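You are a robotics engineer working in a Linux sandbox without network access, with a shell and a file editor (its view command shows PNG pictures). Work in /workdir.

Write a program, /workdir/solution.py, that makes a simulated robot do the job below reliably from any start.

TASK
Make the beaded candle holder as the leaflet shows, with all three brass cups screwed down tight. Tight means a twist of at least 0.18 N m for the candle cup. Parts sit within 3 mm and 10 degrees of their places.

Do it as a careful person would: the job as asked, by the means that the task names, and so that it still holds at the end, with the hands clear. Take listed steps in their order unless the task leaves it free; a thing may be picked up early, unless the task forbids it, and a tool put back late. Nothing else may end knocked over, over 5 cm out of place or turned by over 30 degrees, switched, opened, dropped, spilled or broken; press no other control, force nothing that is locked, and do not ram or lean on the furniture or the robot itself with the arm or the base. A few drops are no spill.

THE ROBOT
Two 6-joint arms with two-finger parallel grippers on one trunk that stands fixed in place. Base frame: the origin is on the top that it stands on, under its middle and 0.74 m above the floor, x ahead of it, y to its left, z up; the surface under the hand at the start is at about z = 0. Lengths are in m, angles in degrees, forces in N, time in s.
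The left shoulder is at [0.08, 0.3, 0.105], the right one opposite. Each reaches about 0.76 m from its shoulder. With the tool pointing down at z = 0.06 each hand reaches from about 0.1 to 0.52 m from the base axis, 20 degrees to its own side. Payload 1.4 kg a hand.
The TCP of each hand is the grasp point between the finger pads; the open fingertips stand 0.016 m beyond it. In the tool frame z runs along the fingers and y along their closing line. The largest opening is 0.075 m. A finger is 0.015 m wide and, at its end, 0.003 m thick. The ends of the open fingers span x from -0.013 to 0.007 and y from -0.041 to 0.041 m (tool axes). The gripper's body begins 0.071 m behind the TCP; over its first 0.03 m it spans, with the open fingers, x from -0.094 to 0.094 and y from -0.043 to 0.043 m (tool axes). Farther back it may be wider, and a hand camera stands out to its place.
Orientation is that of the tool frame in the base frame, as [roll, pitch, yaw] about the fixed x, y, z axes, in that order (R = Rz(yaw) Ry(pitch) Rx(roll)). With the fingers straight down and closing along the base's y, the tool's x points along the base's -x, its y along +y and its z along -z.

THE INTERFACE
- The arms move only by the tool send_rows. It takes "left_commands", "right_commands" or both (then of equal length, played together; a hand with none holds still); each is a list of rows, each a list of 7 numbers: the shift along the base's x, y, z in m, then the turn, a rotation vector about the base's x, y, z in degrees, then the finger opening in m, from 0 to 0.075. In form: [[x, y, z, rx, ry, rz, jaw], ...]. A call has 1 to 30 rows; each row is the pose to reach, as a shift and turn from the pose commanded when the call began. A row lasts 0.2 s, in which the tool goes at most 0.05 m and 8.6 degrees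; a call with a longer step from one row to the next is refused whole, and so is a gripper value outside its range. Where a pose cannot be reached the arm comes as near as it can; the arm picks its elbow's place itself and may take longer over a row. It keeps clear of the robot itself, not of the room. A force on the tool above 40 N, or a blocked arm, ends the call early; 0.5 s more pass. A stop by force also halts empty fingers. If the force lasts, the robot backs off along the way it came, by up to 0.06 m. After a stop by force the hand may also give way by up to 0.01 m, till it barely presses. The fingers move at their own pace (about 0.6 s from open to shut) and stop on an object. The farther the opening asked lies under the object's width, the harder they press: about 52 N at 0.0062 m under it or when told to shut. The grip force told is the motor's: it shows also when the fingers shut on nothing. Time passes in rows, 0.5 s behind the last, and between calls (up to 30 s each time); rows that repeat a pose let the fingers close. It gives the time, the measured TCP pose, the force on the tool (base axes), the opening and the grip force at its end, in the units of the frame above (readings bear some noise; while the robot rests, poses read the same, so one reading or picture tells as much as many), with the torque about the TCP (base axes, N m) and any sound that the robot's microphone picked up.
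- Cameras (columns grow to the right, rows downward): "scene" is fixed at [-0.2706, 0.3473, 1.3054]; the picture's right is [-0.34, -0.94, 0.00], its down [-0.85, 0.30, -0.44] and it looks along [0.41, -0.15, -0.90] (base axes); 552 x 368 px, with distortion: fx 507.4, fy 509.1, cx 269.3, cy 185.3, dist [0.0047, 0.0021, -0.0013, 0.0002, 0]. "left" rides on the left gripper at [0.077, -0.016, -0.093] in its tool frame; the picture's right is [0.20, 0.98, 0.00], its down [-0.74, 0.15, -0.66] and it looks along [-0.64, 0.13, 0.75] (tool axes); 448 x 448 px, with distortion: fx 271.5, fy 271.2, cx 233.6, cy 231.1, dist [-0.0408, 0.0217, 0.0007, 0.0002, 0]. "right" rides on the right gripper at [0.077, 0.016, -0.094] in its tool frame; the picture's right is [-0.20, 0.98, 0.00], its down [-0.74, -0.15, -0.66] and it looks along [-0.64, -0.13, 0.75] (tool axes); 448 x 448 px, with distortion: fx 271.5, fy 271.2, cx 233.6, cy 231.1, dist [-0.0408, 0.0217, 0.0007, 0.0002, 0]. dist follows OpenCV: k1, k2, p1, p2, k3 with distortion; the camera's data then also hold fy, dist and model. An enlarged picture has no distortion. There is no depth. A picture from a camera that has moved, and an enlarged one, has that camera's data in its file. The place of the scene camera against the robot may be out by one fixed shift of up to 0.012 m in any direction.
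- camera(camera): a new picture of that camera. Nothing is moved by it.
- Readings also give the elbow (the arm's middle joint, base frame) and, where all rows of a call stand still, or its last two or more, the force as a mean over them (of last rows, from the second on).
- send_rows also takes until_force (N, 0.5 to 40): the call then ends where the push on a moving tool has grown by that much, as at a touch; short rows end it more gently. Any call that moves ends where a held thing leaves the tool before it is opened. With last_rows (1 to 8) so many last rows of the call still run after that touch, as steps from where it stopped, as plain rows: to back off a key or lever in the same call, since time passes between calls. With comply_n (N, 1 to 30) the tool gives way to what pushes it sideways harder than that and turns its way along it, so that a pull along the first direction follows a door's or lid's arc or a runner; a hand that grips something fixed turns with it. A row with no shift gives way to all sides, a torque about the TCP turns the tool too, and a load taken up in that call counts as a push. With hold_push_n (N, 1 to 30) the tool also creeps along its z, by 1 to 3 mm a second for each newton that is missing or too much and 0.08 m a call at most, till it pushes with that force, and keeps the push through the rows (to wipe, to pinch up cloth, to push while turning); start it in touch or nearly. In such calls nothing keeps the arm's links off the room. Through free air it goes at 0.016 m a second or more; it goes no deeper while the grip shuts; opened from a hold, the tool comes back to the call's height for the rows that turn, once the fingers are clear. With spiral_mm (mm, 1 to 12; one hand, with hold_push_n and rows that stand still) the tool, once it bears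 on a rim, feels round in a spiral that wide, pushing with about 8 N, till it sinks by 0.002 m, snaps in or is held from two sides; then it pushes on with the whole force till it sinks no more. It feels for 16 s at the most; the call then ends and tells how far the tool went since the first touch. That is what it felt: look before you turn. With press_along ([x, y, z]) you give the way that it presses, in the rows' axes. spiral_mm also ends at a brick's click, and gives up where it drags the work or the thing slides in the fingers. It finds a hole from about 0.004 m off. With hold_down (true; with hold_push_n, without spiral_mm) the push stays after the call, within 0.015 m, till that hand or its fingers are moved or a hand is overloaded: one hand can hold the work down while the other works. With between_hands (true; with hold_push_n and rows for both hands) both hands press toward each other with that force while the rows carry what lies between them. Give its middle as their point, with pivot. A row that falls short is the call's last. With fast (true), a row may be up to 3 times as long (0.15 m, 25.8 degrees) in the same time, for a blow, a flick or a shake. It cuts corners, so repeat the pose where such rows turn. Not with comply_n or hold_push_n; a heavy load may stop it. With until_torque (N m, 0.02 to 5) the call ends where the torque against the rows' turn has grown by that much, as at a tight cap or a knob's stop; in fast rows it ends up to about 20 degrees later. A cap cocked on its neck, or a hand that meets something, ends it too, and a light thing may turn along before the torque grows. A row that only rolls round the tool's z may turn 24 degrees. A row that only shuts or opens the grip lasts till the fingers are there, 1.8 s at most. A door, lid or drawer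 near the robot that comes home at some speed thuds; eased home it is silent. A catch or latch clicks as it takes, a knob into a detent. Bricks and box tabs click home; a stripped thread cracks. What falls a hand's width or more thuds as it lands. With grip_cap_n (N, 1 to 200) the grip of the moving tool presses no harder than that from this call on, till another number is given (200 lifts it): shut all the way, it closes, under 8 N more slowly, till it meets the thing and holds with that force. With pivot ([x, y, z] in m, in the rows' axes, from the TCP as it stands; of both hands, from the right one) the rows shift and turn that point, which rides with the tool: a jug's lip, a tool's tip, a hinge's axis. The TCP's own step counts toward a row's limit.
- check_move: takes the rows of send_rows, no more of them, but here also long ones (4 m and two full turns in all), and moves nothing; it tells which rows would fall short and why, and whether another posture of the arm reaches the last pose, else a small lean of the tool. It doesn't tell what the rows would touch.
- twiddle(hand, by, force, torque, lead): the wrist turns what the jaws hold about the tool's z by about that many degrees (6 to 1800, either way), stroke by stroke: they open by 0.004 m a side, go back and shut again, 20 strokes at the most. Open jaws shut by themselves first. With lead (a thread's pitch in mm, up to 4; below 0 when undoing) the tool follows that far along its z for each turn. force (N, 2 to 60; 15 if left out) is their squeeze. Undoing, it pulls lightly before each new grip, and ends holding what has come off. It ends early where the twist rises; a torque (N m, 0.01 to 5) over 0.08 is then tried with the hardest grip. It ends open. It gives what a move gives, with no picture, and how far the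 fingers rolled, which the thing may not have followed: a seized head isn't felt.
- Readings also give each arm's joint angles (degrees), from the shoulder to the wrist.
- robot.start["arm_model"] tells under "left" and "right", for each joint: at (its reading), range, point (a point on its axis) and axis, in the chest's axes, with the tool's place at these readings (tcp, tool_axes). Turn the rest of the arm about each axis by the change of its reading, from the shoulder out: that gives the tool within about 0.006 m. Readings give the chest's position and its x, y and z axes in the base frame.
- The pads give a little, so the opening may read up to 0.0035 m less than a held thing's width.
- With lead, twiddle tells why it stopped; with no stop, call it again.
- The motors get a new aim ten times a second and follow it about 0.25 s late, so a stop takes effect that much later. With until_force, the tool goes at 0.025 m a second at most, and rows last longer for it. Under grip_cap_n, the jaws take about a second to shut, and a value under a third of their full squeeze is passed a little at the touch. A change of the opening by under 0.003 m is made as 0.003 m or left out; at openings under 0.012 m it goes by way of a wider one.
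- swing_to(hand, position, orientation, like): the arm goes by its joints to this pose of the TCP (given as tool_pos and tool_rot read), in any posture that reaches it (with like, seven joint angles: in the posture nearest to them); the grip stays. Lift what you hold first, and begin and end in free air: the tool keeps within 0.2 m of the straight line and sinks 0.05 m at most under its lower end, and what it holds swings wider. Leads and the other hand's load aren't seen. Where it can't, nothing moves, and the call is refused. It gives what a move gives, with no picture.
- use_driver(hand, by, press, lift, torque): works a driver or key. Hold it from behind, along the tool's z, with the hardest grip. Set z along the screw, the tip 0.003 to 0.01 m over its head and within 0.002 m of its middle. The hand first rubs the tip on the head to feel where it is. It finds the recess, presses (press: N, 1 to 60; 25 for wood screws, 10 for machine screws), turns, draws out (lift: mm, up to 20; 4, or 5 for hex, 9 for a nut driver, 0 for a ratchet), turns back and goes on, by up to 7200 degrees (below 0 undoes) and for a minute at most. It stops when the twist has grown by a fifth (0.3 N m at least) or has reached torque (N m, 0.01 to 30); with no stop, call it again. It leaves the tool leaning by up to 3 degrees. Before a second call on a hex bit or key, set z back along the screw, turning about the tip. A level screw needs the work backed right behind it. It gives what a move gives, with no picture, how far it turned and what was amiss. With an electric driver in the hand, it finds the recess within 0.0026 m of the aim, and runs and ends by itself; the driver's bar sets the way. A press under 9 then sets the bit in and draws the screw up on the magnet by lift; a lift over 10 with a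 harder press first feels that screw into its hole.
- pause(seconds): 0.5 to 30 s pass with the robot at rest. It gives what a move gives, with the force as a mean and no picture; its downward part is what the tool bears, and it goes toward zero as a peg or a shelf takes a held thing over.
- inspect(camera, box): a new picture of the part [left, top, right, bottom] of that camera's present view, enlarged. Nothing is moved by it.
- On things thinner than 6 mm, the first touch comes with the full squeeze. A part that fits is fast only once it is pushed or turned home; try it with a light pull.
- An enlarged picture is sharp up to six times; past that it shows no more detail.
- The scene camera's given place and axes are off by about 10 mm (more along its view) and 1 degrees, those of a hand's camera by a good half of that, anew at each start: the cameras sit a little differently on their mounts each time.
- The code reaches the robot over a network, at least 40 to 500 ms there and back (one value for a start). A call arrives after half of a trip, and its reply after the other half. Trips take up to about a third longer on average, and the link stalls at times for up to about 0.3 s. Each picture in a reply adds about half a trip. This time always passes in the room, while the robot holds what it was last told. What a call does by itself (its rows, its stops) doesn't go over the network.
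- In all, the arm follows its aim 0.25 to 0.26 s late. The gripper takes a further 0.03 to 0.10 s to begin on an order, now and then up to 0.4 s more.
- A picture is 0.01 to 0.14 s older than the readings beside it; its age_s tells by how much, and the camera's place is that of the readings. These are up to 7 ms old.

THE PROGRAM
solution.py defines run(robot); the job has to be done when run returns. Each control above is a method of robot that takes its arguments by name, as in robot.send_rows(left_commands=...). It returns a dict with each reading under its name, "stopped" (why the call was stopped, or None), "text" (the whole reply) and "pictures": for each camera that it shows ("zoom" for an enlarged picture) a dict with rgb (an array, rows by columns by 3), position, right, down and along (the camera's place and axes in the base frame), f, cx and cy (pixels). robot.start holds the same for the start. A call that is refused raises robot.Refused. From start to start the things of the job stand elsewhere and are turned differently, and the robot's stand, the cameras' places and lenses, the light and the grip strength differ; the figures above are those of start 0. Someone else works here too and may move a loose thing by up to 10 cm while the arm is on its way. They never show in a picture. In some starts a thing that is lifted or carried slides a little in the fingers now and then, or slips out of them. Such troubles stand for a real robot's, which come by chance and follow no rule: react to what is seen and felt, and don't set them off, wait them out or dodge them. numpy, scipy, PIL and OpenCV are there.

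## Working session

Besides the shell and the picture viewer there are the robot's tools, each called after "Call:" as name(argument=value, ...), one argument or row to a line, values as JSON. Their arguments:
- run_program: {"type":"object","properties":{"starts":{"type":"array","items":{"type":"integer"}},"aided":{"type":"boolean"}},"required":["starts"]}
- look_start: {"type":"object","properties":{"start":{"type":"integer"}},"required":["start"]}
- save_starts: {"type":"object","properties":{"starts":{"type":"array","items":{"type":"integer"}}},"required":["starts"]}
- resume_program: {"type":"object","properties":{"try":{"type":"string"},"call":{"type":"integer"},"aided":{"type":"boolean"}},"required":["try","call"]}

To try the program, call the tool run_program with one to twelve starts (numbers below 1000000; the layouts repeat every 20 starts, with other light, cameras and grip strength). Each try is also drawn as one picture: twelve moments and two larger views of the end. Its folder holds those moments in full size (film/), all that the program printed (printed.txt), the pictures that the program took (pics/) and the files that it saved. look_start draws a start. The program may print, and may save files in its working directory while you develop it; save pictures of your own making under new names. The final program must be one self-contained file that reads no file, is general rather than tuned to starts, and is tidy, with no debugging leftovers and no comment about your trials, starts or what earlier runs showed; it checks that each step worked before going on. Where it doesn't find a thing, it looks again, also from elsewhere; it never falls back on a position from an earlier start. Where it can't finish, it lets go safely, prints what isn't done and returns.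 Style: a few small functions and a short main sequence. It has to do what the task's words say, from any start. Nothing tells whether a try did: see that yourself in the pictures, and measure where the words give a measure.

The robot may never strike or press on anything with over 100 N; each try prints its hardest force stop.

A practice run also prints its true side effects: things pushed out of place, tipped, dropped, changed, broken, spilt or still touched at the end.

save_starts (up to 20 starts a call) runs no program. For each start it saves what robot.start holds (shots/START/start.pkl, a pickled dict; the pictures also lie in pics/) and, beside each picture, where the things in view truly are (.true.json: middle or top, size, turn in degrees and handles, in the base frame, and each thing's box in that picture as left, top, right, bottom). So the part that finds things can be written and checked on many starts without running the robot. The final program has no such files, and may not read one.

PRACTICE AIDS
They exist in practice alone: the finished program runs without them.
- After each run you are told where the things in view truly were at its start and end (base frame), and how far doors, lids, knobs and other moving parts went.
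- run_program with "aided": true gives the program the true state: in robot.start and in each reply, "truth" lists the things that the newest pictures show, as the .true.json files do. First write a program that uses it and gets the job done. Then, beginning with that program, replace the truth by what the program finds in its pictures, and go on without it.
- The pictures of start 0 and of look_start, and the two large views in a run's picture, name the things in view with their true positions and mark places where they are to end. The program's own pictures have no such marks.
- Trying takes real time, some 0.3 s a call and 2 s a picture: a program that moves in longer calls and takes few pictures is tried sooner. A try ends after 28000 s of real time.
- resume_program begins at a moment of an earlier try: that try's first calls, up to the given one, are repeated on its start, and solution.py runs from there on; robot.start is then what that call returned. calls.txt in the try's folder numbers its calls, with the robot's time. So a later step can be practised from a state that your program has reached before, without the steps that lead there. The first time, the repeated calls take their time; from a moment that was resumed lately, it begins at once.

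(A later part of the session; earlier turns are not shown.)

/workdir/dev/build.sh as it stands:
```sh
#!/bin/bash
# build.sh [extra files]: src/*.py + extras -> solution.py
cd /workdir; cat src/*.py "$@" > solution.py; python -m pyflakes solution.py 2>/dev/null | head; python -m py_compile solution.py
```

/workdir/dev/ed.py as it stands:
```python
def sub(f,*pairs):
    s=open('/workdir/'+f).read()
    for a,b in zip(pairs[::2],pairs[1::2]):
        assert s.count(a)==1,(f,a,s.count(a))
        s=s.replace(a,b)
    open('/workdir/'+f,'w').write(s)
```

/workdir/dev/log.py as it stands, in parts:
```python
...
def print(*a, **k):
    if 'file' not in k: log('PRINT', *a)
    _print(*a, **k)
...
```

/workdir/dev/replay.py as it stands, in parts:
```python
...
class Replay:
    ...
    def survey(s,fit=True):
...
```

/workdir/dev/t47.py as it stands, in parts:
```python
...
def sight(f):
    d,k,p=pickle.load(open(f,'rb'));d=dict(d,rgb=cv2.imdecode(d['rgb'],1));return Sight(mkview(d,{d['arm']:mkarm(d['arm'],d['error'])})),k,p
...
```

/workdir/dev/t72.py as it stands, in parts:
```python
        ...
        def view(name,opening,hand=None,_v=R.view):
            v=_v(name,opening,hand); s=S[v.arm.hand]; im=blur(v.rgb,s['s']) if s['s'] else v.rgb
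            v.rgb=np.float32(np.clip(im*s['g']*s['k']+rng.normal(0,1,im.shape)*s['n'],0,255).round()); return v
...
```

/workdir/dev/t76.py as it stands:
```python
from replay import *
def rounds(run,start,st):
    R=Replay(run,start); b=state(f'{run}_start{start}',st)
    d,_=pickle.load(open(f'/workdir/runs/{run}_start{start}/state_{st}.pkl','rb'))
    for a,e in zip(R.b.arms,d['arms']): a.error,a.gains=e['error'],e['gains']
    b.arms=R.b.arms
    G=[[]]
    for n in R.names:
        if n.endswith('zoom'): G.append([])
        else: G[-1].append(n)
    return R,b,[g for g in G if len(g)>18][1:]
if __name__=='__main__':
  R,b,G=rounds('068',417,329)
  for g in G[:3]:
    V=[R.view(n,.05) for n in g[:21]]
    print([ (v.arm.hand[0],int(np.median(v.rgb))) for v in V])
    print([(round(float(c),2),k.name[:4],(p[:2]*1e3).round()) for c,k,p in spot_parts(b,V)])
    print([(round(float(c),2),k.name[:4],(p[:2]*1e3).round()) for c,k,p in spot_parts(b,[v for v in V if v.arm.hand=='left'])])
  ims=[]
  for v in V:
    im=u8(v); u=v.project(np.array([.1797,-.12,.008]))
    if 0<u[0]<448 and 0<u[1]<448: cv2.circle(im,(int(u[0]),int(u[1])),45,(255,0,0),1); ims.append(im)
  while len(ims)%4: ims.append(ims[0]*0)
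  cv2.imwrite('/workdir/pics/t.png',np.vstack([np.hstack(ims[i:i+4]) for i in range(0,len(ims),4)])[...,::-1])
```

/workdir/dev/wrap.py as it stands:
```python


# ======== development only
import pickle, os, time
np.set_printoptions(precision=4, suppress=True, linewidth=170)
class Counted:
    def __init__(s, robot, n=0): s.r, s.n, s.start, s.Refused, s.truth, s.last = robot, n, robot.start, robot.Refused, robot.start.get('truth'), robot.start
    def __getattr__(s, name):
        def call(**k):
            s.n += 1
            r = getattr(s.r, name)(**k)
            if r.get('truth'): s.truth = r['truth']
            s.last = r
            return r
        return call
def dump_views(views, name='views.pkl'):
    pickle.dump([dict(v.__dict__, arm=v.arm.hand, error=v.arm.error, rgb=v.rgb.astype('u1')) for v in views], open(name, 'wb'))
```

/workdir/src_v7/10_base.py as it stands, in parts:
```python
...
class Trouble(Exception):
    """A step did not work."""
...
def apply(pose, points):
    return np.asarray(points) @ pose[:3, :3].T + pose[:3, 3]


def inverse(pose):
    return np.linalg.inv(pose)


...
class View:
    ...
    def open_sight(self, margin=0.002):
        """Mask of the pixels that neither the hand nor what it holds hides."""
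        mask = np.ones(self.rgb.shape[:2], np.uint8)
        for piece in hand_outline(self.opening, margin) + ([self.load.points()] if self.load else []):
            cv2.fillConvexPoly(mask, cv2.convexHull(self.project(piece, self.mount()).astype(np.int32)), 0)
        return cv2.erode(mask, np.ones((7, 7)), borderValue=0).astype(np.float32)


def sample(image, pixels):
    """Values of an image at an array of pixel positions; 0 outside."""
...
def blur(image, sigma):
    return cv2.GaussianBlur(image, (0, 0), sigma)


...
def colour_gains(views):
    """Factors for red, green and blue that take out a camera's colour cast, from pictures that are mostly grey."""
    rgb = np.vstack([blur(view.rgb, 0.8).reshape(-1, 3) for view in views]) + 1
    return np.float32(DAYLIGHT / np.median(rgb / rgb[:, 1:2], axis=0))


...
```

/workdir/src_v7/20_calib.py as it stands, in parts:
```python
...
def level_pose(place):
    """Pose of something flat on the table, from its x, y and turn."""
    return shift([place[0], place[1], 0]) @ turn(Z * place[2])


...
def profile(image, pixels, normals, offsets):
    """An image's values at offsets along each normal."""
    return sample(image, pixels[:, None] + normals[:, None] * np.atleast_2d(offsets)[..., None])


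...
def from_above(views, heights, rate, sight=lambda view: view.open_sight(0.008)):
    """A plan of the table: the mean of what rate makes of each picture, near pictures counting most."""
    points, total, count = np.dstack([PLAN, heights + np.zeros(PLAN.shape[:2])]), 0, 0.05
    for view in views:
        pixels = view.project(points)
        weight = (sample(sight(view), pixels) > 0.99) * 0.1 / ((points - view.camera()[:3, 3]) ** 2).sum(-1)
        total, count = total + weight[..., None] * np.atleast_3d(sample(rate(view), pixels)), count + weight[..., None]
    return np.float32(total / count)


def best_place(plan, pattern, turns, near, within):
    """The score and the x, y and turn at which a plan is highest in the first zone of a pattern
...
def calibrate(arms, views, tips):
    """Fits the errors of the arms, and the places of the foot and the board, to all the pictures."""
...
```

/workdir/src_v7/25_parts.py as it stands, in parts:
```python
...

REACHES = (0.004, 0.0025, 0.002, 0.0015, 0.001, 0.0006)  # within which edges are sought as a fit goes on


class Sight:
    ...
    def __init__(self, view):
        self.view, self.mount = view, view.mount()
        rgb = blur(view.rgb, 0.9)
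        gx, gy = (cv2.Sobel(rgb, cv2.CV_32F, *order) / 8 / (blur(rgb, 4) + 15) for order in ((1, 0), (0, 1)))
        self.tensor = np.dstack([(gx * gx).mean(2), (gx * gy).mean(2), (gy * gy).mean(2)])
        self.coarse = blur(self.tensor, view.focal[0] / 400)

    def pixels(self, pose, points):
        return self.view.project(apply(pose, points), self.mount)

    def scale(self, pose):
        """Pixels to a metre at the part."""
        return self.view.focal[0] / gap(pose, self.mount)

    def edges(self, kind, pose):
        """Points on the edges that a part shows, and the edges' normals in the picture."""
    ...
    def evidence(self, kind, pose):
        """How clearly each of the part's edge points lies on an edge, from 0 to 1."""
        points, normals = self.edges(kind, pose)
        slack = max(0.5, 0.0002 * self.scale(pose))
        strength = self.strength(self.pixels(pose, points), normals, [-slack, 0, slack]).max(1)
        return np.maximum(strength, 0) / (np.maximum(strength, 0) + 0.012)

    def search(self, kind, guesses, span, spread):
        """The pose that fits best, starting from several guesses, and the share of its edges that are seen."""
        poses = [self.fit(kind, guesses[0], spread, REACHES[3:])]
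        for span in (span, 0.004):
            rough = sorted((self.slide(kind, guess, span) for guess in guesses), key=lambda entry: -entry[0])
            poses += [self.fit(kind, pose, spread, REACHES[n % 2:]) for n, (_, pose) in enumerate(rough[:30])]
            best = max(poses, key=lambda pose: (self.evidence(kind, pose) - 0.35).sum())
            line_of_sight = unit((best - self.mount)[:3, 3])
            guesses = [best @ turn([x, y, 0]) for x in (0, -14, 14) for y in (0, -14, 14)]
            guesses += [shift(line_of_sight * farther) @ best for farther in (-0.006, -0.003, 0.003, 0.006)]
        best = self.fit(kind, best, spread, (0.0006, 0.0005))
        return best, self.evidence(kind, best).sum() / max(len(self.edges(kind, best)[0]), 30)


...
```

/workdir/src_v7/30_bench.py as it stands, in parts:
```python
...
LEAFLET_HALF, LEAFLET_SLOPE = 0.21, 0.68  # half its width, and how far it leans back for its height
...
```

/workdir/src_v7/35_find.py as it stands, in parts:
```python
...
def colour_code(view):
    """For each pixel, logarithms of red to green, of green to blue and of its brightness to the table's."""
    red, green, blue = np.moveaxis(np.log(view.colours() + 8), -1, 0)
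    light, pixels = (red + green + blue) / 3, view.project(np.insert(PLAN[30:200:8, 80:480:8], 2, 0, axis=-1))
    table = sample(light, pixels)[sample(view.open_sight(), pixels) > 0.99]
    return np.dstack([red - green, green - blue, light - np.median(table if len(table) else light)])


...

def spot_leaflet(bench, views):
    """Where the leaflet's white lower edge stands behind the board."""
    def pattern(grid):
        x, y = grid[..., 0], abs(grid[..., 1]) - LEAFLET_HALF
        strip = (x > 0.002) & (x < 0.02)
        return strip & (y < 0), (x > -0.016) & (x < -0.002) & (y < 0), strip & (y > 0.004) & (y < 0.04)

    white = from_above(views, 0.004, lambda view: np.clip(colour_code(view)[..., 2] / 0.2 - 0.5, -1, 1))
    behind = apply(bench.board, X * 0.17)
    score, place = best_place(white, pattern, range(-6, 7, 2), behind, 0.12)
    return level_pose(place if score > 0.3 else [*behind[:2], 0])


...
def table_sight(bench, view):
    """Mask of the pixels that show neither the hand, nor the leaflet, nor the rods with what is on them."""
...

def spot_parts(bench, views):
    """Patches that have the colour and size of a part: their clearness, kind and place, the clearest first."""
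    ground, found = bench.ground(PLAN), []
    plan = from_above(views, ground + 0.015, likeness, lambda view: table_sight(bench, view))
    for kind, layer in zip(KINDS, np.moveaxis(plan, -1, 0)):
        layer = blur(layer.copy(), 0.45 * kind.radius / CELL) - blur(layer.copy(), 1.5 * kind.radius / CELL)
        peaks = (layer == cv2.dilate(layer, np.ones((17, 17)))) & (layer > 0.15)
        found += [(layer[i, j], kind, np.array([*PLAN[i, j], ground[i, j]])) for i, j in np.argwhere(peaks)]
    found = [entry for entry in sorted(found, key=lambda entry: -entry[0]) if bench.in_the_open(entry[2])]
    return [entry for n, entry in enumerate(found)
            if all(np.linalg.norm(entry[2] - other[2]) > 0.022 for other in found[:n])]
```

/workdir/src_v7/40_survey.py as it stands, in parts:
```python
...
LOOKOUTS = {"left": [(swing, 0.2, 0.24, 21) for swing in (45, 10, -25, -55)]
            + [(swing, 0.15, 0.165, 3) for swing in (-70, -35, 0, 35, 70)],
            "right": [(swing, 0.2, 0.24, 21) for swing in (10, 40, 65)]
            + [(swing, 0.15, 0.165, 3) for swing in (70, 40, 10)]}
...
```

View /workdir/pics/t.png

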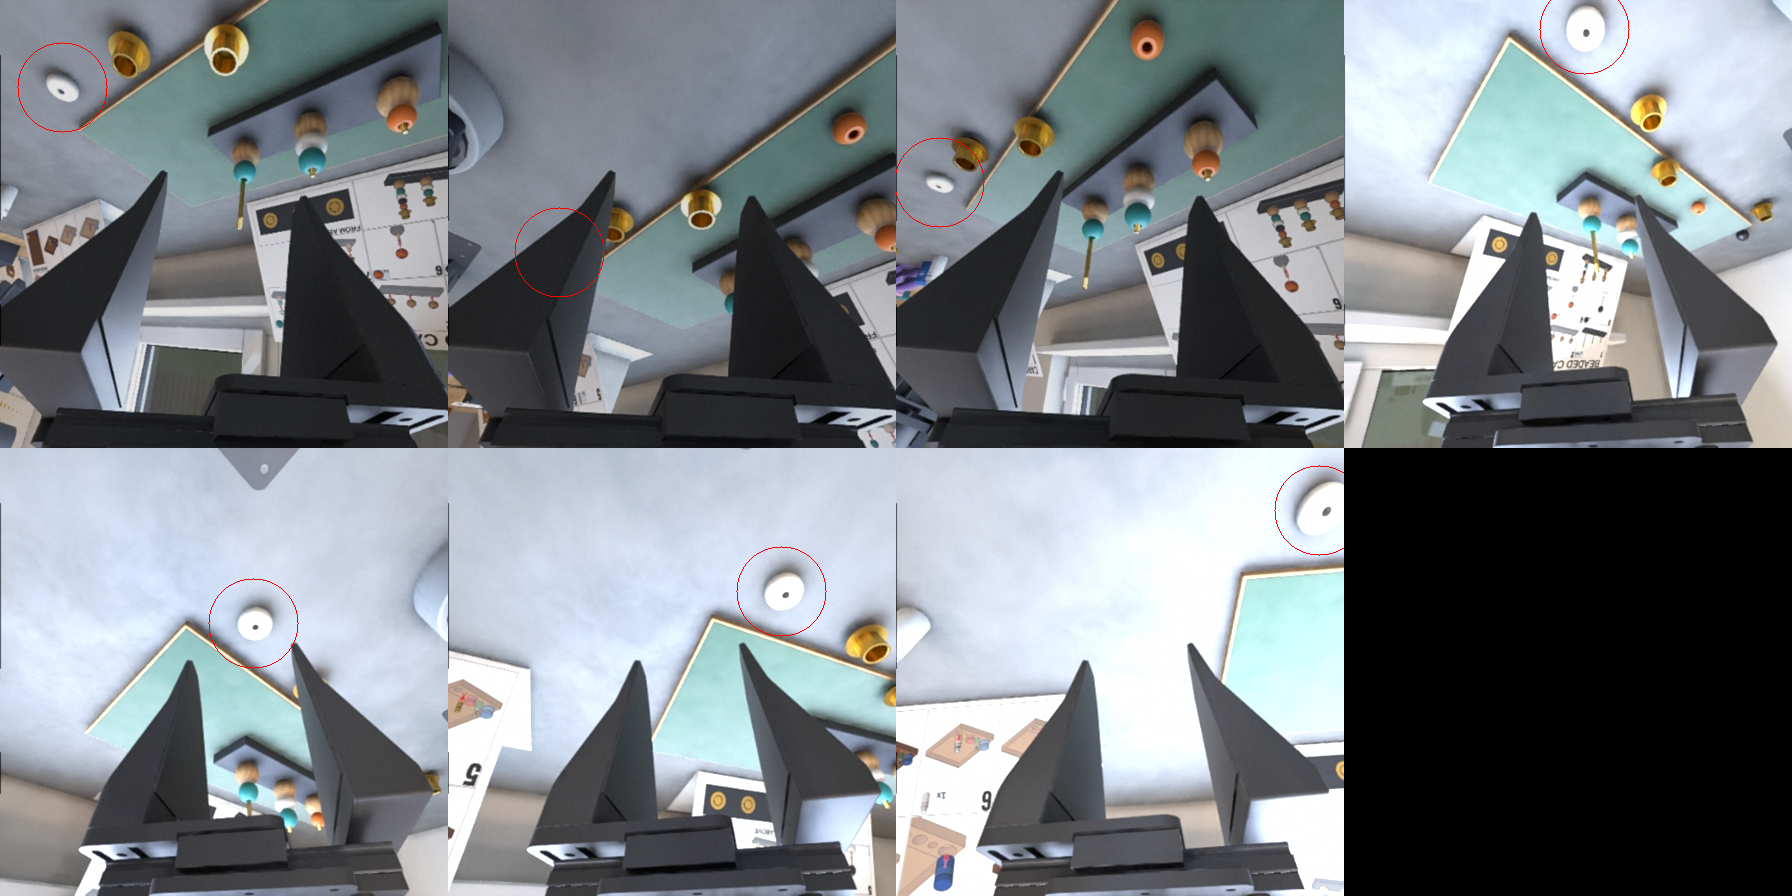

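```bash
cd /workdir/dev; grep -n "def search" -A14 ../src/25_parts.py; python - <<'E'
from ed import sub
sub('src/20_calib.py','''        weight = (sample(sight(view), pixels) > 0.99) * 0.1 / ((points''','''        weight = sample(sight(view), pixels) * 0.1 / ((points''')
sub('src/35_find.py','''def spot_parts(bench, views):''','''def exposure_worth(view):
    """How much a picture counts: little if it is so bright that a white part looks like the table."""
    return float(np.clip((235 - np.median(view.rgb)) / 90, 0.3, 1) ** 2)


def spot_parts(bench, views):''','lambda view: table_sight(bench, view))','lambda view: table_sight(bench, view) * exposure_worth(view))')
sub('src/25_parts.py','''        self.coarse = blur(self.tensor, view.focal[0] / 400)
''','''        self.coarse, self.whiteness = blur(self.tensor, view.focal[0] / 400), rgb.min(2)
''','''    def search(self, kind, guesses, span, spread):''','''    def share_seen(self, kind, pose):
        """The share of a part's edges that show. Some are excused where the picture is burnt out."""
        points, normals = self.edges(kind, pose)
        slack = max(1.5, 0.0006 * self.scale(pose))
        usable = profile(self.whiteness, self.pixels(pose, points), normals, [-slack, 0, slack]).min(1) < BURNT_OUT
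        return self.evidence(kind, pose)[usable].sum() / max(usable.sum(), 0.7 * len(usable), 30)

    def search(self, kind, guesses, span, spread):''','''        return best, self.evidence(kind, best).sum() / max(len(self.edges(kind, best)[0]), 30)''','''        return best, self.share_seen(kind, best)''',
'''  # within which edges are sought as a fit goes on
''','''  # within which edges are sought as a fit goes on
BURNT_OUT = 245
''')
E
python t76.py | grep -v "^\[('l'" | cut -c1-420 | sed -n '1p;3p;5p'
```

```text
184:    def search(self, kind, guesses, span, spread):
185-        """The pose that fits best, starting from several guesses, and the share of its edges that are seen."""
186-        poses = [self.fit(kind, guesses[0], spread, REACHES[3:])]
187-        for span in (span, 0.004):
188-            rough = sorted((self.slide(kind, guess, span) for guess in guesses), key=lambda entry: -entry[0])
189-            poses += [self.fit(kind, pose, spread, REACHES[n % 2:]) for n, (_, pose) in enumerate(rough[:30])]
190-            best = max(poses, key=lambda pose: (self.evidence(kind, pose) - 0.35).sum())
191-            line_of_sight = unit((best - self.mount)[:3, 3])
192-            guesses = [best @ turn([x, y, 0]) for x in (0, -14, 14) for y in (0, -14, 14)]
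193-            guesses += [shift(line_of_sight * farther) @ best for farther in (-0.006, -0.003, 0.003, 0.006)]
194-        best = self.fit(kind, best, spread, (0.0006, 0.0005))
195-        return best, self.evidence(kind, best).sum() / max(len(self.edges(kind, best)[0]), 30)
196-
197-
198-def all_turns(kind, count=140):
[(0.61, 'cand', array([194.,  -2.])), (0.61, 'cand', array([190., 382.])), (0.54, 'cand', array([238.,  96.])), (0.52, 'face', array([258., 472.])), (0.48, 'smal', array([258., 244.])), (0.31, 'disc', array([ 180., -116.])), (0.23, 'face', array([180.,  24.])), (0.23, 'face', array([214., 106.])), (0.21, 'face', array([594., 376.])), (0.19, 'face', array([164., 390.])), (0.16, 'face', array([658., 376.])), (0.16, 'fa
[(0.61, 'cand', array([190., 380.])), (0.61, 'cand', array([194.,  -2.])), (0.53, 'cand', array([238.,  96.])), (0.52, 'face', array([258., 472.])), (0.47, 'smal', array([258., 242.])), (0.32, 'disc', array([ 180., -114.])), (0.22, 'face', array([180.,  24.])), (0.22, 'face', array([214., 108.])), (0.18, 'face', array([588., 382.])), (0.18, 'face', array([164., 392.])), (0.17, 'face', array([ 70., 562.])), (0.17, 'fa
[(0.61, 'cand', array([190., 382.])), (0.6, 'cand', array([194.,   0.])), (0.53, 'cand', array([238.,  98.])), (0.52, 'face', array([258., 472.])), (0.48, 'smal', array([258., 244.])), (0.33, 'disc', array([ 180., -114.])), (0.23, 'face', array([214., 106.])), (0.22, 'face', array([182.,  24.])), (0.2, 'disc', array([ 538., -340.])), (0.2, 'face', array([594., 378.])), (0.19, 'face', array([164., 390.])), (0.16, 'fac
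```

```bash
cd /workdir/dev; (RUNS="068" python t72.py 0 wb > /tmp/a0.txt 2>&1 & RUNS="068" python t72.py 1 wb > /tmp/a1.txt 2>&1; wait); cat /tmp/a0.txt /tmp/a1.txt; grep -n "list_parts" -A10 ../src/40_survey.py | head -30
```

```text
276 ok rods 0.96 0.85 foot 1.69 1.50 tips 6 parts 13 of 13 13 true>=0.42 false<=0.22 leaflet [181.  33.] 
383 ok rods 1.00 0.73 foot 1.46 0.61 tips 6 parts 12 of 13 12 true>=0.33 false<=0.52 leaflet [167.  -6.] 
300 ok rods 1.00 0.91 foot 1.45 1.52 tips 6 parts 13 of 13 13 true>=0.47 false<=0.20 leaflet [167.  49.] 
417 ok rods 1.00 0.95 foot 1.61 1.27 tips 6 parts 12 of 13 12 true>=0.35 false<=0.53 leaflet [177.  17.] 
52:def list_parts(bench, views):
53-    """Notes the loose parts: of each kind, as many of the clearest patches as are not on the rods yet."""
54-    bench.loose, wanted = [], [kind for kind, _ in ORDER]
55-    for kind in sum(bench.stacks, []):
56-        wanted.remove(kind)
57-    for clearness, kind, place in spot_parts(bench, views):
58-        if kind in wanted and clearness > 0.2:
59-            wanted.remove(kind)
60-            bench.loose.append(Part(kind, shift(place + Z * kind.height / 2)))
61-
62-
--
81:    list_parts(bench, views)
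82-
83-
84-def site_marks(bench, sight, pose, reach):
85-    """Finds, within a reach in pixels, the rods, the parts on them and what these leave to be seen of the foot."""
86-    view, mask = sight.view, sight.view.open_sight()
87-    found = [rod_marks(view, pose, bench.bare_rods(), reach)]
88-    for part in sorted(bench.stacked(), key=lambda part: gap(pose @ part.pose, view.camera())):
89-        if abs(view.project(apply(pose, part.pose[:3, 3])) - view.middle).max() < view.middle.max() * 1.1:
90-            seen = inverse(view.tool()) @ pose @ part.pose
91-            found.append(sight.marks(part.kind, seen, 0.6 * reach / sight.scale(seen)).within(mask))
```

```bash
cd /workdir/dev; cat > t77.py <<'E'
"""leaflet score offline, plain and exposure-weighted"""
from replay import *
RUNS=[(d.split('/')[-1][:3],int(d.split('start')[-1])) for r in '068 058 059'.split() for d in sorted(glob.glob(f'/workdir/runs/{r}_start*'))]
def pattern(grid):
    x, y = grid[..., 0], abs(grid[..., 1]) - LEAFLET_HALF
    strip = (x > 0.002) & (x < 0.02)
    return strip & (y < 0), (x > -0.016) & (x < -0.002) & (y < 0), strip & (y > 0.004) & (y < 0.04)
for run_,start in RUNS[int(sys.argv[1])::2]:
    R=Replay(run_,start); b=R.b
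    R.survey(False); V=R.views[:]
    n=[i for i,v in enumerate(V) if v.arm is b.arms[1]]; last=next((i for i in n if i+1 not in n)); V=V[:last+1]
    for a in b.arms: a.gains=colour_gains([v for v in V if v.arm is a][:len(LOOKOUTS[a.hand])])
    try: b.foot,b.board=calibrate(b.arms,V,R.tips)
    except Trouble as e: print(start,'TROUBLE',e); continue
    out=[]
    for mode in ('plain','left bright','both bright'):
        for v in V:
            if mode=='left bright' and v.arm.hand=='left' or mode=='both bright' and v.arm.hand=='right':
                k=195/np.median([np.median(w.__dict__.get('old',w.rgb)) for w in V if w.arm is v.arm]); v.old=v.rgb; v.rgb=np.float32(np.clip(v.rgb*k,0,255))
        white=from_above(V,0.004,lambda view: np.clip(colour_code(view)[..., 2] / 0.2 - 0.5, -1, 1),lambda v:v.open_sight(.008)*exposure_worth(v))
        score,place=best_place(white,pattern,range(-6,7,2),apply(b.board,X*.17),.12)
        out.append('%s %.2f %s'%(mode,score,(apply(inverse(b.board),[*place[:2],0])[:2]*1e3).round()))
    print(start,*out,sep=' | ',flush=True)
E
(python t77.py 0 > /tmp/a0.txt 2>&1 & python t77.py 1 > /tmp/a1.txt 2>&1; wait); cat /tmp/a0.txt /tmp/a1.txt
```

```text
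276 | plain 1.50 [181.  33.] | left bright 1.27 [179.  35.] | both bright 0.81 [181.  37.]
383 | plain 1.15 [167.  -9.] | left bright 0.68 [167.  -7.] | both bright 0.60 [167.  -7.]
260 | plain 1.39 [168.  49.] | left bright 1.25 [168.  53.] | both bright 0.98 [168.  51.]
262 | plain 1.36 [169.  12.] | left bright 1.34 [169.  16.] | both bright 1.00 [169.  12.]
264 | plain 1.29 [164. -45.] | left bright 1.26 [164. -41.] | both bright 0.94 [166. -43.]
266 | plain 1.51 [184.  51.] | left bright 1.36 [184.  57.] | both bright 1.06 [184.  55.]
268 | plain 1.37 [174.  69.] | left bright 1.29 [172.  69.] | both bright 1.06 [174.  67.]
270 | plain 1.48 [155. -33.] | left bright 1.45 [155. -31.] | both bright 1.23 [155. -33.]
272 | plain 1.47 [163.  69.] | left bright 1.36 [163.  69.] | both bright 1.10 [163.  69.]
274 | plain 1.40 [175.  34.] | left bright 1.30 [175.  34.] | both bright 1.08 [175.  34.]
276 | plain 1.50 [179.  31.] | left bright 1.27 [179.  35.] | both bright 0.80 [181.  39.]
278 | plain 1.40 [167. -13.] | left bright 1.30 [167.  -7.] | both bright 0.93 [167.  -9.]
283 | plain 1.45 [167.  -6.] | left bright 1.39 [167.  -2.] | both bright 1.24 [167.  -4.]
290 | plain 1.42 [155. -33.] | left bright 1.35 [155. -31.] | both bright 1.11 [155. -31.]
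300 | plain 1.33 [168.  49.] | left bright 1.04 [166.  47.] | both bright 0.77 [168.  47.]
417 | plain 1.53 [180.  15.] | left bright 1.40 [178.  17.] | both bright 1.24 [180.  17.]
261 | plain 1.51 [170.  17.] | left bright 1.40 [168.  17.] | both bright 0.95 [170.  17.]
263 | plain 1.44 [167.  -6.] | left bright 1.35 [165.  -4.] | both bright 1.09 [167.  -4.]
265 | plain 1.49 [166.  35.] | left bright 1.37 [166.  37.] | both bright 1.16 [166.  37.]
267 | plain 1.40 [174. -53.] | left bright 1.35 [174. -53.] | both bright 1.03 [174. -53.]
269 | plain 1.49 [166. -13.] | left bright 1.43 [166. -13.] | both bright 1.06 [166. -15.]
271 | plain 1.44 [167.  20.] | left bright 1.36 [165.  20.] | both bright 1.00 [167.  20.]
273 | plain 1.52 [177.  63.] | left bright 1.45 [175.  63.] | both bright 1.23 [177.  61.]
275 | plain 1.45 [164. -37.] | left bright 1.36 [164. -35.] | both bright 0.94 [164. -37.]
277 | plain 1.51 [179.  15.] | left bright 1.34 [177.  19.] | both bright 0.96 [179.  19.]
279 | plain 1.44 [163. -10.] | left bright 1.29 [163.  -8.] | both bright 1.07 [163. -10.]
289 | plain 1.42 [166. -14.] | left bright 1.32 [166. -10.] | both bright 0.96 [166.  -8.]
291 | plain 1.38 [166.  18.] | left bright 1.31 [164.  18.] | both bright 0.98 [166.  18.]
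```

```bash
cd /workdir/dev; python - <<'E'
from ed import sub
sub('src/35_find.py','''def exposure_worth(view):
    """How much a picture counts: little if it is so bright that a white part looks like the table."""
    return float(np.clip((235 - np.median(view.rgb)) / 90, 0.3, 1) ** 2)


''','','''def spot_leaflet(bench, views):''','''def exposure_worth(view):
    """How much a picture counts: little if it is so bright that a white thing looks like the table."""
    return float(np.clip((235 - np.median(view.rgb)) / 90, 0.3, 1) ** 2)


def spot_leaflet(bench, views):''','''    white = from_above(views, 0.004, lambda view: np.clip(colour_code(view)[..., 2] / 0.2 - 0.5, -1, 1))
    behind = apply(bench.board, X * 0.17)
    score, place = best_place(white, pattern, range(-6, 7, 2), behind, 0.12)
    return level_pose(place if score > 0.3 else [*behind[:2], 0])
''','''    white = from_above(views, 0.004, lambda view: np.clip(colour_code(view)[..., 2] / 0.2 - 0.5, -1, 1),
                       lambda view: view.open_sight(0.008) * exposure_worth(view))
    score, place = best_place(white, pattern, range(-6, 7, 2), apply(bench.board, X * 0.17), 0.12)
    if score < 0.3:
        raise Trouble("the leaflet is not to be seen")
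    return level_pose(place)
''')
E
cat ../src/35_find.py; (RUNS="068 058 059" python t72.py 0 wb > /tmp/a0.txt 2>&1 & RUNS="068 058 059" python t72.py 1 wb > /tmp/a1.txt 2>&1; wait); cat /tmp/a0.txt /tmp/a1.txt
```

```text
# ---------------------------------------------------------------- finding things

GROUND_COLOURS = np.array([[(-0.045, -0.06, 0), (0.07, 0.07, 0.25)], [(-0.2, 0.01, -0.05), (0.1, 0.07, 0.3)]])


def colour_code(view):
    """For each pixel, logarithms of red to green, of green to blue and of its brightness to the table's."""
    red, green, blue = np.moveaxis(np.log(view.colours() + 8), -1, 0)
    light, pixels = (red + green + blue) / 3, view.project(np.insert(PLAN[30:200:8, 80:480:8], 2, 0, axis=-1))
    table = sample(light, pixels)[sample(view.open_sight(), pixels) > 0.99]
    return np.dstack([red - green, green - blue, light - np.median(table if len(table) else light)])


def likeness(view):
    """For each pixel, how likely it shows each kind of part."""
    colours, code = np.array([kind.colour for kind in KINDS] + list(GROUND_COLOURS)), colour_code(view)
    odds = np.exp(-0.5 * (((code[:, :, None] - colours[:, 0]) / colours[:, 1]) ** 2).sum(-1))
    return np.float32(odds / (odds.sum(-1, keepdims=True) + 0.02))[..., :len(KINDS)]


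def exposure_worth(view):
    """How much a picture counts: little if it is so bright that a white thing looks like the table."""
    return float(np.clip((235 - np.median(view.rgb)) / 90, 0.3, 1) ** 2)


def spot_leaflet(bench, views):
    """Where the leaflet's white lower edge stands behind the board."""
    def pattern(grid):
        x, y = grid[..., 0], abs(grid[..., 1]) - LEAFLET_HALF
        strip = (x > 0.002) & (x < 0.02)
        return strip & (y < 0), (x > -0.016) & (x < -0.002) & (y < 0), strip & (y > 0.004) & (y < 0.04)

    white = from_above(views, 0.004, lambda view: np.clip(colour_code(view)[..., 2] / 0.2 - 0.5, -1, 1),
                       lambda view: view.open_sight(0.008) * exposure_worth(view))
    score, place = best_place(white, pattern, range(-6, 7, 2), apply(bench.board, X * 0.17), 0.12)
    if score < 0.3:
        raise Trouble("the leaflet is not to be seen")
    return level_pose(place)


def cover(view, mask, points):
    """Clears those pixels of a mask that show the convex body round some points."""
    ahead = points[apply(inverse(view.camera()), points)[:, 2] > 0.02]
    if len(ahead):
        cv2.fillConvexPoly(mask, cv2.convexHull(view.project(ahead).astype(np.int32)), 0)


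def table_sight(bench, view):
    """Mask of the pixels that show neither the hand, nor the leaflet, nor the rods with what is on them."""
    sheet = [(z * LEAFLET_SLOPE - 0.003, y, z) for y in np.linspace(-0.215, 0.215, 12) for z in np.linspace(0, 0.27, 8)]
    mask = view.open_sight(0.004)
    cover(view, mask, apply(bench.leaflet, sheet))
    for rod, tip in enumerate(apply(bench.foot, RODS)):
        cover(view, mask, tip + rings([(0.005, FOOT_TOP - tip[2]), (0.005, 0.002)], 8))
        if bench.stacks[rod]:
            cover(view, mask, tip + rings([(0.023, FOOT_TOP - tip[2]), (0.023, bench.stack_top(rod) - tip[2])], 8))
    return mask


def spot_parts(bench, views):
    """Patches that have the colour and size of a part: their clearness, kind and place, the clearest first."""
    ground, found = bench.ground(PLAN), []
    plan = from_above(views, ground + 0.015, likeness, lambda view: table_sight(bench, view) * exposure_worth(view))
    for kind, layer in zip(KINDS, np.moveaxis(plan, -1, 0)):
        layer = blur(layer.copy(), 0.45 * kind.radius / CELL) - blur(layer.copy(), 1.5 * kind.radius / CELL)
        peaks = (layer == cv2.dilate(layer, np.ones((17, 17)))) & (layer > 0.15)
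        found += [(layer[i, j], kind, np.array([*PLAN[i, j], ground[i, j]])) for i, j in np.argwhere(peaks)]
    found = [entry for entry in sorted(found, key=lambda entry: -entry[0]) if bench.in_the_open(entry[2])]
    return [entry for n, entry in enumerate(found)
            if all(np.linalg.norm(entry[2] - other[2]) > 0.022 for other in found[:n])]
276 ok rods 0.96 0.85 foot 1.69 1.50 tips 6 parts 13 of 13 13 true>=0.42 false<=0.22 leaflet [181.  33.] 
383 ok rods 1.00 0.73 foot 1.46 0.61 tips 6 parts 12 of 13 12 true>=0.33 false<=0.52 leaflet [167.  -8.] 
260 ok rods 1.00 0.98 foot 1.52 1.42 tips 6 parts 13 of 13 13 true>=0.45 false<=0.23 leaflet [167.  48.] 
262 ok rods 0.99 0.89 foot 1.57 1.43 tips 6 parts 11 of 13 11 true>=0.33 false<=0.48 leaflet [169.  12.] 
264 ok rods 0.99 0.97 foot 1.61 1.55 tips 6 parts 13 of 13 13 true>=0.44 false<=0.24 leaflet [164. -45.] 
266 ok rods 0.96 0.88 foot 1.38 1.20 tips 6 parts 13 of 13 13 true>=0.36 false<=0.21 leaflet [183.  50.] 
268 ok rods 1.00 0.98 foot 1.61 1.56 tips 6 parts 13 of 13 13 true>=0.42 false<=0.31 leaflet [174.  69.] 
270 ok rods 0.99 0.98 foot 1.68 1.51 tips 6 parts 13 of 13 13 true>=0.38 false<=0.24 leaflet [154. -33.] 
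272 ok rods 1.00 0.96 foot 1.39 1.57 tips 6 parts 13 of 13 13 true>=0.39 false<=0.32 leaflet [163.  69.] 
274 ok rods 0.99 0.93 foot 1.43 1.49 tips 6 parts 12 of 13 12 true>=0.46 false<=0.53 leaflet [174.  33.] 
276 ok rods 0.97 0.86 foot 1.69 1.50 tips 6 parts 13 of 13 13 true>=0.42 false<=0.23 leaflet [179.  31.] 
278 ok rods 1.00 0.92 foot 1.47 1.53 tips 6 parts 13 of 13 13 true>=0.33 false<=0.22 leaflet [166. -14.] 
283 ok rods 1.00 0.82 foot 1.64 1.56 tips 6 parts 12 of 13 12 true>=0.42 false<=0.47 leaflet [167.  -6.] 
290 ok rods 1.00 0.99 foot 1.62 1.55 tips 6 parts 13 of 13 13 true>=0.34 false<=0.22 leaflet [155. -33.] 
300 ok rods 1.00 0.91 foot 1.45 1.52 tips 6 parts 13 of 13 13 true>=0.47 false<=0.20 leaflet [167.  49.] 
417 ok rods 1.00 0.95 foot 1.61 1.27 tips 6 parts 12 of 13 12 true>=0.35 false<=0.53 leaflet [179.  15.] 
261 ok rods 0.96 0.87 foot 1.35 1.40 tips 6 parts 12 of 13 12 true>=0.38 false<=0.53 leaflet [170.  17.] 
263 ok rods 1.00 0.91 foot 1.52 1.50 tips 6 parts 12 of 13 12 true>=0.42 false<=0.52 leaflet [167.  -6.] 
265 ok rods 1.00 0.94 foot 1.63 1.29 tips 6 parts 12 of 13 12 true>=0.40 false<=0.54 leaflet [166.  35.] 
267 ok rods 0.98 0.93 foot 1.77 1.53 tips 6 parts 13 of 13 13 true>=0.44 false<=0.25 leaflet [174. -53.] 
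269 ok rods 0.98 1.00 foot 1.65 1.45 tips 6 parts 13 of 13 13 true>=0.43 false<=0.26 leaflet [166. -14.] 
271 ok rods 0.99 0.95 foot 1.42 1.26 tips 6 parts 12 of 13 12 true>=0.40 false<=0.60 leaflet [166.  19.] 
273 ok rods 0.99 1.00 foot 1.28 1.52 tips 6 parts 12 of 13 12 true>=0.38 false<=0.51 leaflet [177.  63.] 
275 ok rods 0.97 1.00 foot 1.71 1.34 tips 6 parts 13 of 13 13 true>=0.44 false<=0.26 leaflet [164. -37.] 
277 ok rods 1.00 1.00 foot 1.62 1.53 tips 6 parts 12 of 13 12 true>=0.38 false<=0.51 leaflet [179.  15.] 
279 ok rods 0.98 0.90 foot 1.42 1.46 tips 6 parts 12 of 13 12 true>=0.38 false<=0.47 leaflet [162. -11.] 
289 ok rods 0.98 0.99 foot 1.67 1.64 tips 6 parts 13 of 13 13 true>=0.44 false<=0.27 leaflet [166. -15.] 
291 ok rods 0.99 0.95 foot 1.50 1.36 tips 6 parts 12 of 13 12 true>=0.40 false<=0.60 leaflet [166.  18.] 
```

```bash
cd /workdir; python dev/strip.py dev/final_v8.py; dev/build.sh dev/wrap.py dev/log.py
```

```text
1788 lines
big calibrate 28
undefined set()
```

Call:
run_program(
  starts=[383,417,393,345,318,413],
)

```text
start 383: the program ran to its end; ended at 1697 s after 918 calls; force stops 0; side effects: none; picture: runs/069_start383/film.png
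truly, at the start (base frame, m): large bead middle [0.426, -0.048, 0.029], turned -41.0 degrees; small bead middle [0.204, 0.262, 0.011], turned -14.0 degrees; large bead middle [0.436, 0.362, 0.029], turned 100.0 degrees; disc bead middle [0.245, 0.042, 0.02], turned -95.0 degrees; large bead middle [0.462, -0.118, 0.029], turned -77.0 degrees; round bead middle [0.137, -0.135, 0.013], turned 41.0 degrees; faceted bead middle [0.275, 0.16, 0.024], turned -139.0 degrees; small bead middle [0.263, 0.1, 0.023], turned -17.0 degrees; candle cup middle [0.206, 0.133, 0.018], turned 90.0 degrees; candle cup middle [0.189, -0.084, 0.018], turned 166.0 degrees; candle cup middle [0.463, 0.231, 0.03], turned -7.0 degrees; slate foot middle [0.355, 0.135, 0.086], turned -90.0 degrees; candle board middle [0.355, 0.135, 0.006], turned -90.0 degrees; candle holder leaflet middle [0.614, 0.125, 0.133], turned -90.0 degrees; polish bottle middle [0.245, -0.51, 0.041], turned -90.0 degrees; care kit leaflet middle [0.464, -0.565, 0.133], turned -90.0 degrees
truly, at the end (base frame, m): large bead middle [0.356, 0.134, 0.048], turned -20.0 degrees; large bead middle [0.357, 0.224, 0.048], turned 77.0 degrees; disc bead middle [0.355, 0.135, 0.073], turned -67.0 degrees; round bead middle [0.355, 0.135, 0.094], turned 33.0 degrees; large bead middle [0.355, 0.044, 0.048], turned -45.0 degrees; round bead middle [0.354, 0.044, 0.078], turned 105.0 degrees; disc bead middle [0.354, 0.045, 0.099], turned -113.0 degrees; faceted bead middle [0.354, 0.044, 0.119], turned -152.0 degrees; small bead middle [0.354, 0.045, 0.141], turned -25.0 degrees; candle cup middle [0.354, 0.044, 0.17], turned 96.0 degrees; candle cup middle [0.356, 0.134, 0.125], turned -172.0 degrees; candle cup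 middle [0.357, 0.224, 0.104], turned -9.0 degrees; polish bottle middle [0.245, -0.51, 0.041], turned -90.0 degrees; care kit leaflet middle [0.464, -0.565, 0.133], turned -90.0 degrees; slate foot middle [0.356, 0.134, 0.086], turned -91.0 degrees; candle board middle [0.355, 0.135, 0.006], turned -90.0 degrees
Trouble: the large bead is not in its place
Trouble: the arm was stopped on its way: stopped in row 3 (left hand): the held thing left the tool; the commanded pose is now the measured one

start 417: the program ran to its end; ended at 1860 s after 829 calls; force stops 0; side effects: none; picture: runs/069_start417/film.png
truly, at the start (base frame, m): small bead middle [0.393, 0.42, 0.023], turned 42.0 degrees; large bead middle [0.363, 0.324, 0.029], turned -144.0 degrees; disc bead middle [0.436, -0.222, 0.008], turned 129.0 degrees; round bead middle [0.185, 0.214, 0.014], turned 90.0 degrees; large bead middle [0.168, -0.088, 0.017], turned -14.0 degrees; round bead middle [0.463, -0.009, 0.025], turned -133.0 degrees; disc bead middle [0.361, 0.49, 0.008], turned 48.0 degrees; faceted bead middle [0.26, 0.474, 0.012], turned -47.0 degrees; small bead middle [0.259, 0.242, 0.023], turned 134.0 degrees; candle cup middle [0.187, 0.381, 0.018], turned -8.0 degrees; candle cup middle [0.192, -0.003, 0.018], turned -51.0 degrees; candle cup middle [0.236, 0.094, 0.03], turned -143.0 degrees; slate foot middle [0.355, 0.135, 0.086], turned -90.0 degrees; candle board middle [0.355, 0.135, 0.006], turned -90.0 degrees; candle holder leaflet middle [0.626, 0.148, 0.133], turned -90.0 degrees; care kit leaflet middle [0.464, -0.565, 0.133], turned -90.0 degrees
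truly, at the end (base frame, m): large bead middle [0.354, 0.044, 0.048], turned 50.0 degrees; small bead middle [0.354, 0.225, 0.075], turned 8.0 degrees; large bead middle [0.354, 0.225, 0.048], turned -166.0 degrees; disc bead middle [0.353, 0.045, 0.099], turned 170.0 degrees; round bead middle [0.354, 0.135, 0.094], turned 100.0 degrees; large bead middle [0.354, 0.134, 0.048], turned -17.0 degrees; round bead middle [0.353, 0.044, 0.078], turned -119.0 degrees; disc bead middle [0.354, 0.135, 0.073], turned -8.0 degrees; faceted bead middle [0.353, 0.045, 0.119], turned -131.0 degrees; small bead middle [0.353, 0.045, 0.141], turned 88.0 degrees; candle cup middle [0.354, 0.045, 0.17], turned -133.0 degrees; candle cup middle [0.355, 0.135, 0.125], turned -40.0 degrees; candle cup middle [0.355, 0.225, 0.104], turned -124.0 degrees; polish bottle middle [0.245, -0.51, 0.041], turned -90.0 degrees; care kit leaflet middle [0.464, -0.565, 0.133], turned -90.0 degrees
Trouble: the small bead is not where it was

start 393: the program ran to its end; ended at 1939 s after 843 calls; force stops 0; side effects: none; picture: runs/069_start393/film.png
truly, at the start (base frame, m): large bead middle [0.477, -0.117, 0.029], turned -23.0 degrees; small bead middle [0.165, 0.365, 0.011], turned 101.0 degrees; large bead middle [0.144, 0.47, 0.018], turned 100.0 degrees; disc bead middle [0.355, -0.2, 0.008], turned -60.0 degrees; round bead middle [0.375, 0.48, 0.013], turned -145.0 degrees; large bead middle [0.199, -0.017, 0.017], turned 141.0 degrees; round bead middle [0.425, -0.051, 0.025], turned 23.0 degrees; disc bead middle [0.216, 0.365, 0.015], turned 128.0 degrees; faceted bead middle [0.412, 0.331, 0.024], turned 109.0 degrees; small bead middle [0.445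, 0.012, 0.023], turned 81.0 degrees; candle cup middle [0.292, 0.493, 0.018], turned -77.0 degrees; candle cup middle [0.338, -0.053, 0.03], turned -44.0 degrees; candle cup middle [0.229, -0.191, 0.018], turned -145.0 degrees; slate foot middle [0.355, 0.135, 0.086], turned -90.0 degrees; candle board middle [0.355, 0.135, 0.006], turned -90.0 degrees; care kit leaflet middle [0.464, -0.565, 0.133], turned -90.0 degrees
truly, at the end (base frame, m): large bead middle [0.355, 0.135, 0.048], turned 0.0 degrees; small bead middle [0.354, 0.045, 0.141], turned -52.0 degrees; large bead middle [0.357, 0.225, 0.048], turned 128.0 degrees; disc bead middle [0.355, 0.134, 0.073], turned -53.0 degrees; round bead middle [0.355, 0.134, 0.094], turned 164.0 degrees; large bead middle [0.355, 0.044, 0.048], turned 153.0 degrees; round bead middle [0.354, 0.045, 0.078], turned 34.0 degrees; disc bead middle [0.354, 0.045, 0.099], turned 81.0 degrees; faceted bead middle [0.354, 0.045, 0.119], turned 61.0 degrees; small bead middle [0.355, 0.225, 0.075], turned 64.0 degrees; candle cup middle [0.356, 0.225, 0.104], turned -152.0 degrees; candle cup middle [0.355, 0.135, 0.125], turned -19.0 degrees; candle cup middle [0.355, 0.045, 0.17], turned -129.0 degrees; polish bottle middle [0.245, -0.51, 0.041], turned -90.0 degrees; oil vial middle [0.145, -0.545, 0.034], turned -90.0 degrees; care kit leaflet middle [0.464, -0.565, 0.133], turned -90.0 degrees

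start 345: the program ran to its end; ended at 1641 s after 774 calls; force stops 0; side effects: none; picture: runs/069_start345/film.png
truly, at the start (base frame, m): large bead middle [0.405, -0.046, 0.029], turned -61.0 degrees; small bead middle [0.254, 0.084, 0.023], turned 144.0 degrees; large bead middle [0.176, 0.317, 0.017], turned 155.0 degrees; disc bead middle [0.375, -0.168, 0.02], turned 120.0 degrees; round bead middle [0.44, 0.493, 0.013], turned -70.0 degrees; large bead middle [0.193, -0.071, 0.017], turned 99.0 degrees; round bead middle [0.457, -0.164, 0.025], turned -79.0 degrees; disc bead middle [0.438, 0.258, 0.02], turned -107.0 degrees; faceted bead middle [0.212, 0.138, 0.015], turned -31.0 degrees; small bead middle [0.439, -0.229, 0.011], turned 54.0 degrees; candle cup middle [0.29, 0.323, 0.03], turned 53.0 degrees; candle cup middle [0.182, 0.387, 0.018], turned -115.0 degrees; candle cup middle [0.27, -0.112, 0.03], turned -77.0 degrees; slate foot middle [0.355, 0.135, 0.086], turned -90.0 degrees; candle board middle [0.355, 0.135, 0.006], turned -90.0 degrees; candle holder leaflet middle [0.615, 0.167, 0.133], turned -90.0 degrees
truly, at the end (base frame, m): large bead middle [0.355, 0.225, 0.048], turned -34.0 degrees; small bead middle [0.355, 0.225, 0.075], turned 178.0 degrees; large bead middle [0.354, 0.044, 0.048], turned -129.0 degrees; disc bead middle [0.354, 0.134, 0.073], turned 163.0 degrees; round bead middle [0.354, 0.134, 0.094], turned -120.0 degrees; large bead middle [0.354, 0.134, 0.048], turned 148.0 degrees; round bead middle [0.354, 0.044, 0.078], turned -49.0 degrees; disc bead middle [0.354, 0.044, 0.099], turned -62.0 degrees; faceted bead middle [0.353, 0.044, 0.119], turned 108.0 degrees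; small bead middle [0.354, 0.044, 0.141], turned 87.0 degrees; candle cup middle [0.355, 0.224, 0.104], turned 15.0 degrees; candle cup middle [0.354, 0.044, 0.17], turned -152.0 degrees; candle cup middle [0.355, 0.134, 0.125], turned -63.0 degrees; polish bottle middle [0.245, -0.51, 0.041], turned -90.0 degrees; oil vial middle [0.145, -0.545, 0.034], turned -90.0 degrees; care kit leaflet middle [0.464, -0.565, 0.133], turned -90.0 degrees

start 318: the program ran to its end; ended at 1658 s after 834 calls; force stops 0; side effects: none; picture: runs/069_start318/film.png
truly, at the start (base frame, m): large bead middle [0.415, -0.067, 0.029], turned 97.0 degrees; small bead middle [0.209, 0.34, 0.011], turned 66.0 degrees; large bead middle [0.449, 0.373, 0.029], turned 69.0 degrees; disc bead middle [0.217, -0.203, 0.008], turned 115.0 degrees; round bead middle [0.43, 0.287, 0.025], turned 17.0 degrees; large bead middle [0.381, -0.154, 0.029], turned 148.0 degrees; round bead middle [0.295, -0.2, 0.013], turned -113.0 degrees; disc bead middle [0.381, 0.431, 0.02], turned 77.0 degrees; faceted bead middle [0.465, 0.43, 0.024], turned -99.0 degrees; small bead middle [0.456, -0.221, 0.011], turned 71.0 degrees; candle cup middle [0.203, 0.228, 0.018], turned -83.0 degrees; candle cup middle [0.198, -0.01, 0.018], turned -87.0 degrees; candle cup middle [0.248, 0.157, 0.03], turned 133.0 degrees; slate foot middle [0.355, 0.135, 0.086], turned -90.0 degrees; candle board middle [0.355, 0.135, 0.006], turned -90.0 degrees; candle holder leaflet middle [0.614, 0.112, 0.133], turned -93.0 degrees
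truly, at the end (base frame, m): large bead middle [0.355, 0.135, 0.048], turned 122.0 degrees; large bead middle [0.354, 0.225, 0.048], turned 18.0 degrees; disc bead middle [0.355, 0.045, 0.099], turned -171.0 degrees; round bead middle [0.355, 0.136, 0.094], turned -5.0 degrees; large bead middle [0.354, 0.044, 0.048], turned 166.0 degrees; round bead middle [0.355, 0.045, 0.078], turned -111.0 degrees; disc bead middle [0.354, 0.135, 0.073], turned 28.0 degrees; faceted bead middle [0.355, 0.045, 0.119], turned -162.0 degrees; small bead middle [0.355, 0.045, 0.141], turned 110.0 degrees; candle cup middle [0.355, 0.045, 0.17], turned 163.0 degrees; candle cup middle [0.355, 0.135, 0.125], turned -68.0 degrees; candle cup middle [0.355, 0.225, 0.104], turned 134.0 degrees; polish bottle middle [0.245, -0.51, 0.041], turned -90.0 degrees; oil vial middle [0.145, -0.545, 0.034], turned -90.0 degrees; care kit leaflet middle [0.464, -0.565, 0.133], turned -90.0 degrees; slate foot middle [0.355, 0.135, 0.086], turned -90.0 degrees
Trouble: the disc bead is not where it was

start 413: the program ran to its end; ended at 1970 s after 840 calls; force stops 0; side effects: none; picture: runs/069_start413/film.png
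truly, at the start (base frame, m): large bead middle [0.477, -0.117, 0.029], turned -23.0 degrees; small bead middle [0.165, 0.365, 0.011], turned 101.0 degrees; disc bead middle [0.355, -0.2, 0.008], turned -60.0 degrees; round bead middle [0.375, 0.48, 0.013], turned -145.0 degrees; large bead middle [0.199, -0.017, 0.017], turned 141.0 degrees; round bead middle [0.425, -0.051, 0.025], turned 23.0 degrees; disc bead middle [0.216, 0.365, 0.015], turned 128.0 degrees; faceted bead middle [0.412, 0.331, 0.024], turned 109.0 degrees; small bead middle [0.445, 0.012, 0.023], turned 81.0 degrees; candle cup middle [0.292, 0.493, 0.018], turned -77.0 degrees; candle cup middle [0.338, -0.053, 0.03], turned -44.0 degrees; candle cup middle [0.229, -0.191, 0.018], turned -145.0 degrees; slate foot middle [0.355, 0.135, 0.086], turned -90.0 degrees; candle board middle [0.355, 0.135, 0.006], turned -90.0 degrees; care kit leaflet middle [0.464, -0.565, 0.133], turned -90.0 degrees; candle holder leaflet middle [0.623, 0.192, 0.133], turned -89.0 degrees
truly, at the end (base frame, m): large bead middle [0.355, 0.134, 0.048], turned 4.0 degrees; small bead middle [0.353, 0.045, 0.141], turned 54.0 degrees; large bead middle [0.354, 0.224, 0.048], turned -85.0 degrees; disc bead middle [0.354, 0.134, 0.073], turned -40.0 degrees; round bead middle [0.354, 0.134, 0.094], turned 164.0 degrees; large bead middle [0.354, 0.045, 0.048], turned 148.0 degrees; round bead middle [0.355, 0.044, 0.078], turned 35.0 degrees; disc bead middle [0.353, 0.045, 0.099], turned 77.0 degrees; faceted bead middle [0.353, 0.045, 0.119], turned 54.0 degrees; small bead middle [0.355, 0.224, 0.075], turned 120.0 degrees; candle cup middle [0.355, 0.224, 0.104], turned -159.0 degrees; candle cup middle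 [0.355, 0.134, 0.125], turned -26.0 degrees; candle cup middle [0.354, 0.044, 0.17], turned -132.0 degrees; polish bottle middle [0.245, -0.51, 0.041], turned -90.0 degrees; care kit leaflet middle [0.464, -0.565, 0.133], turned -90.0 degrees; slate foot middle [0.355, 0.134, 0.086], turned -90.0 degrees
```

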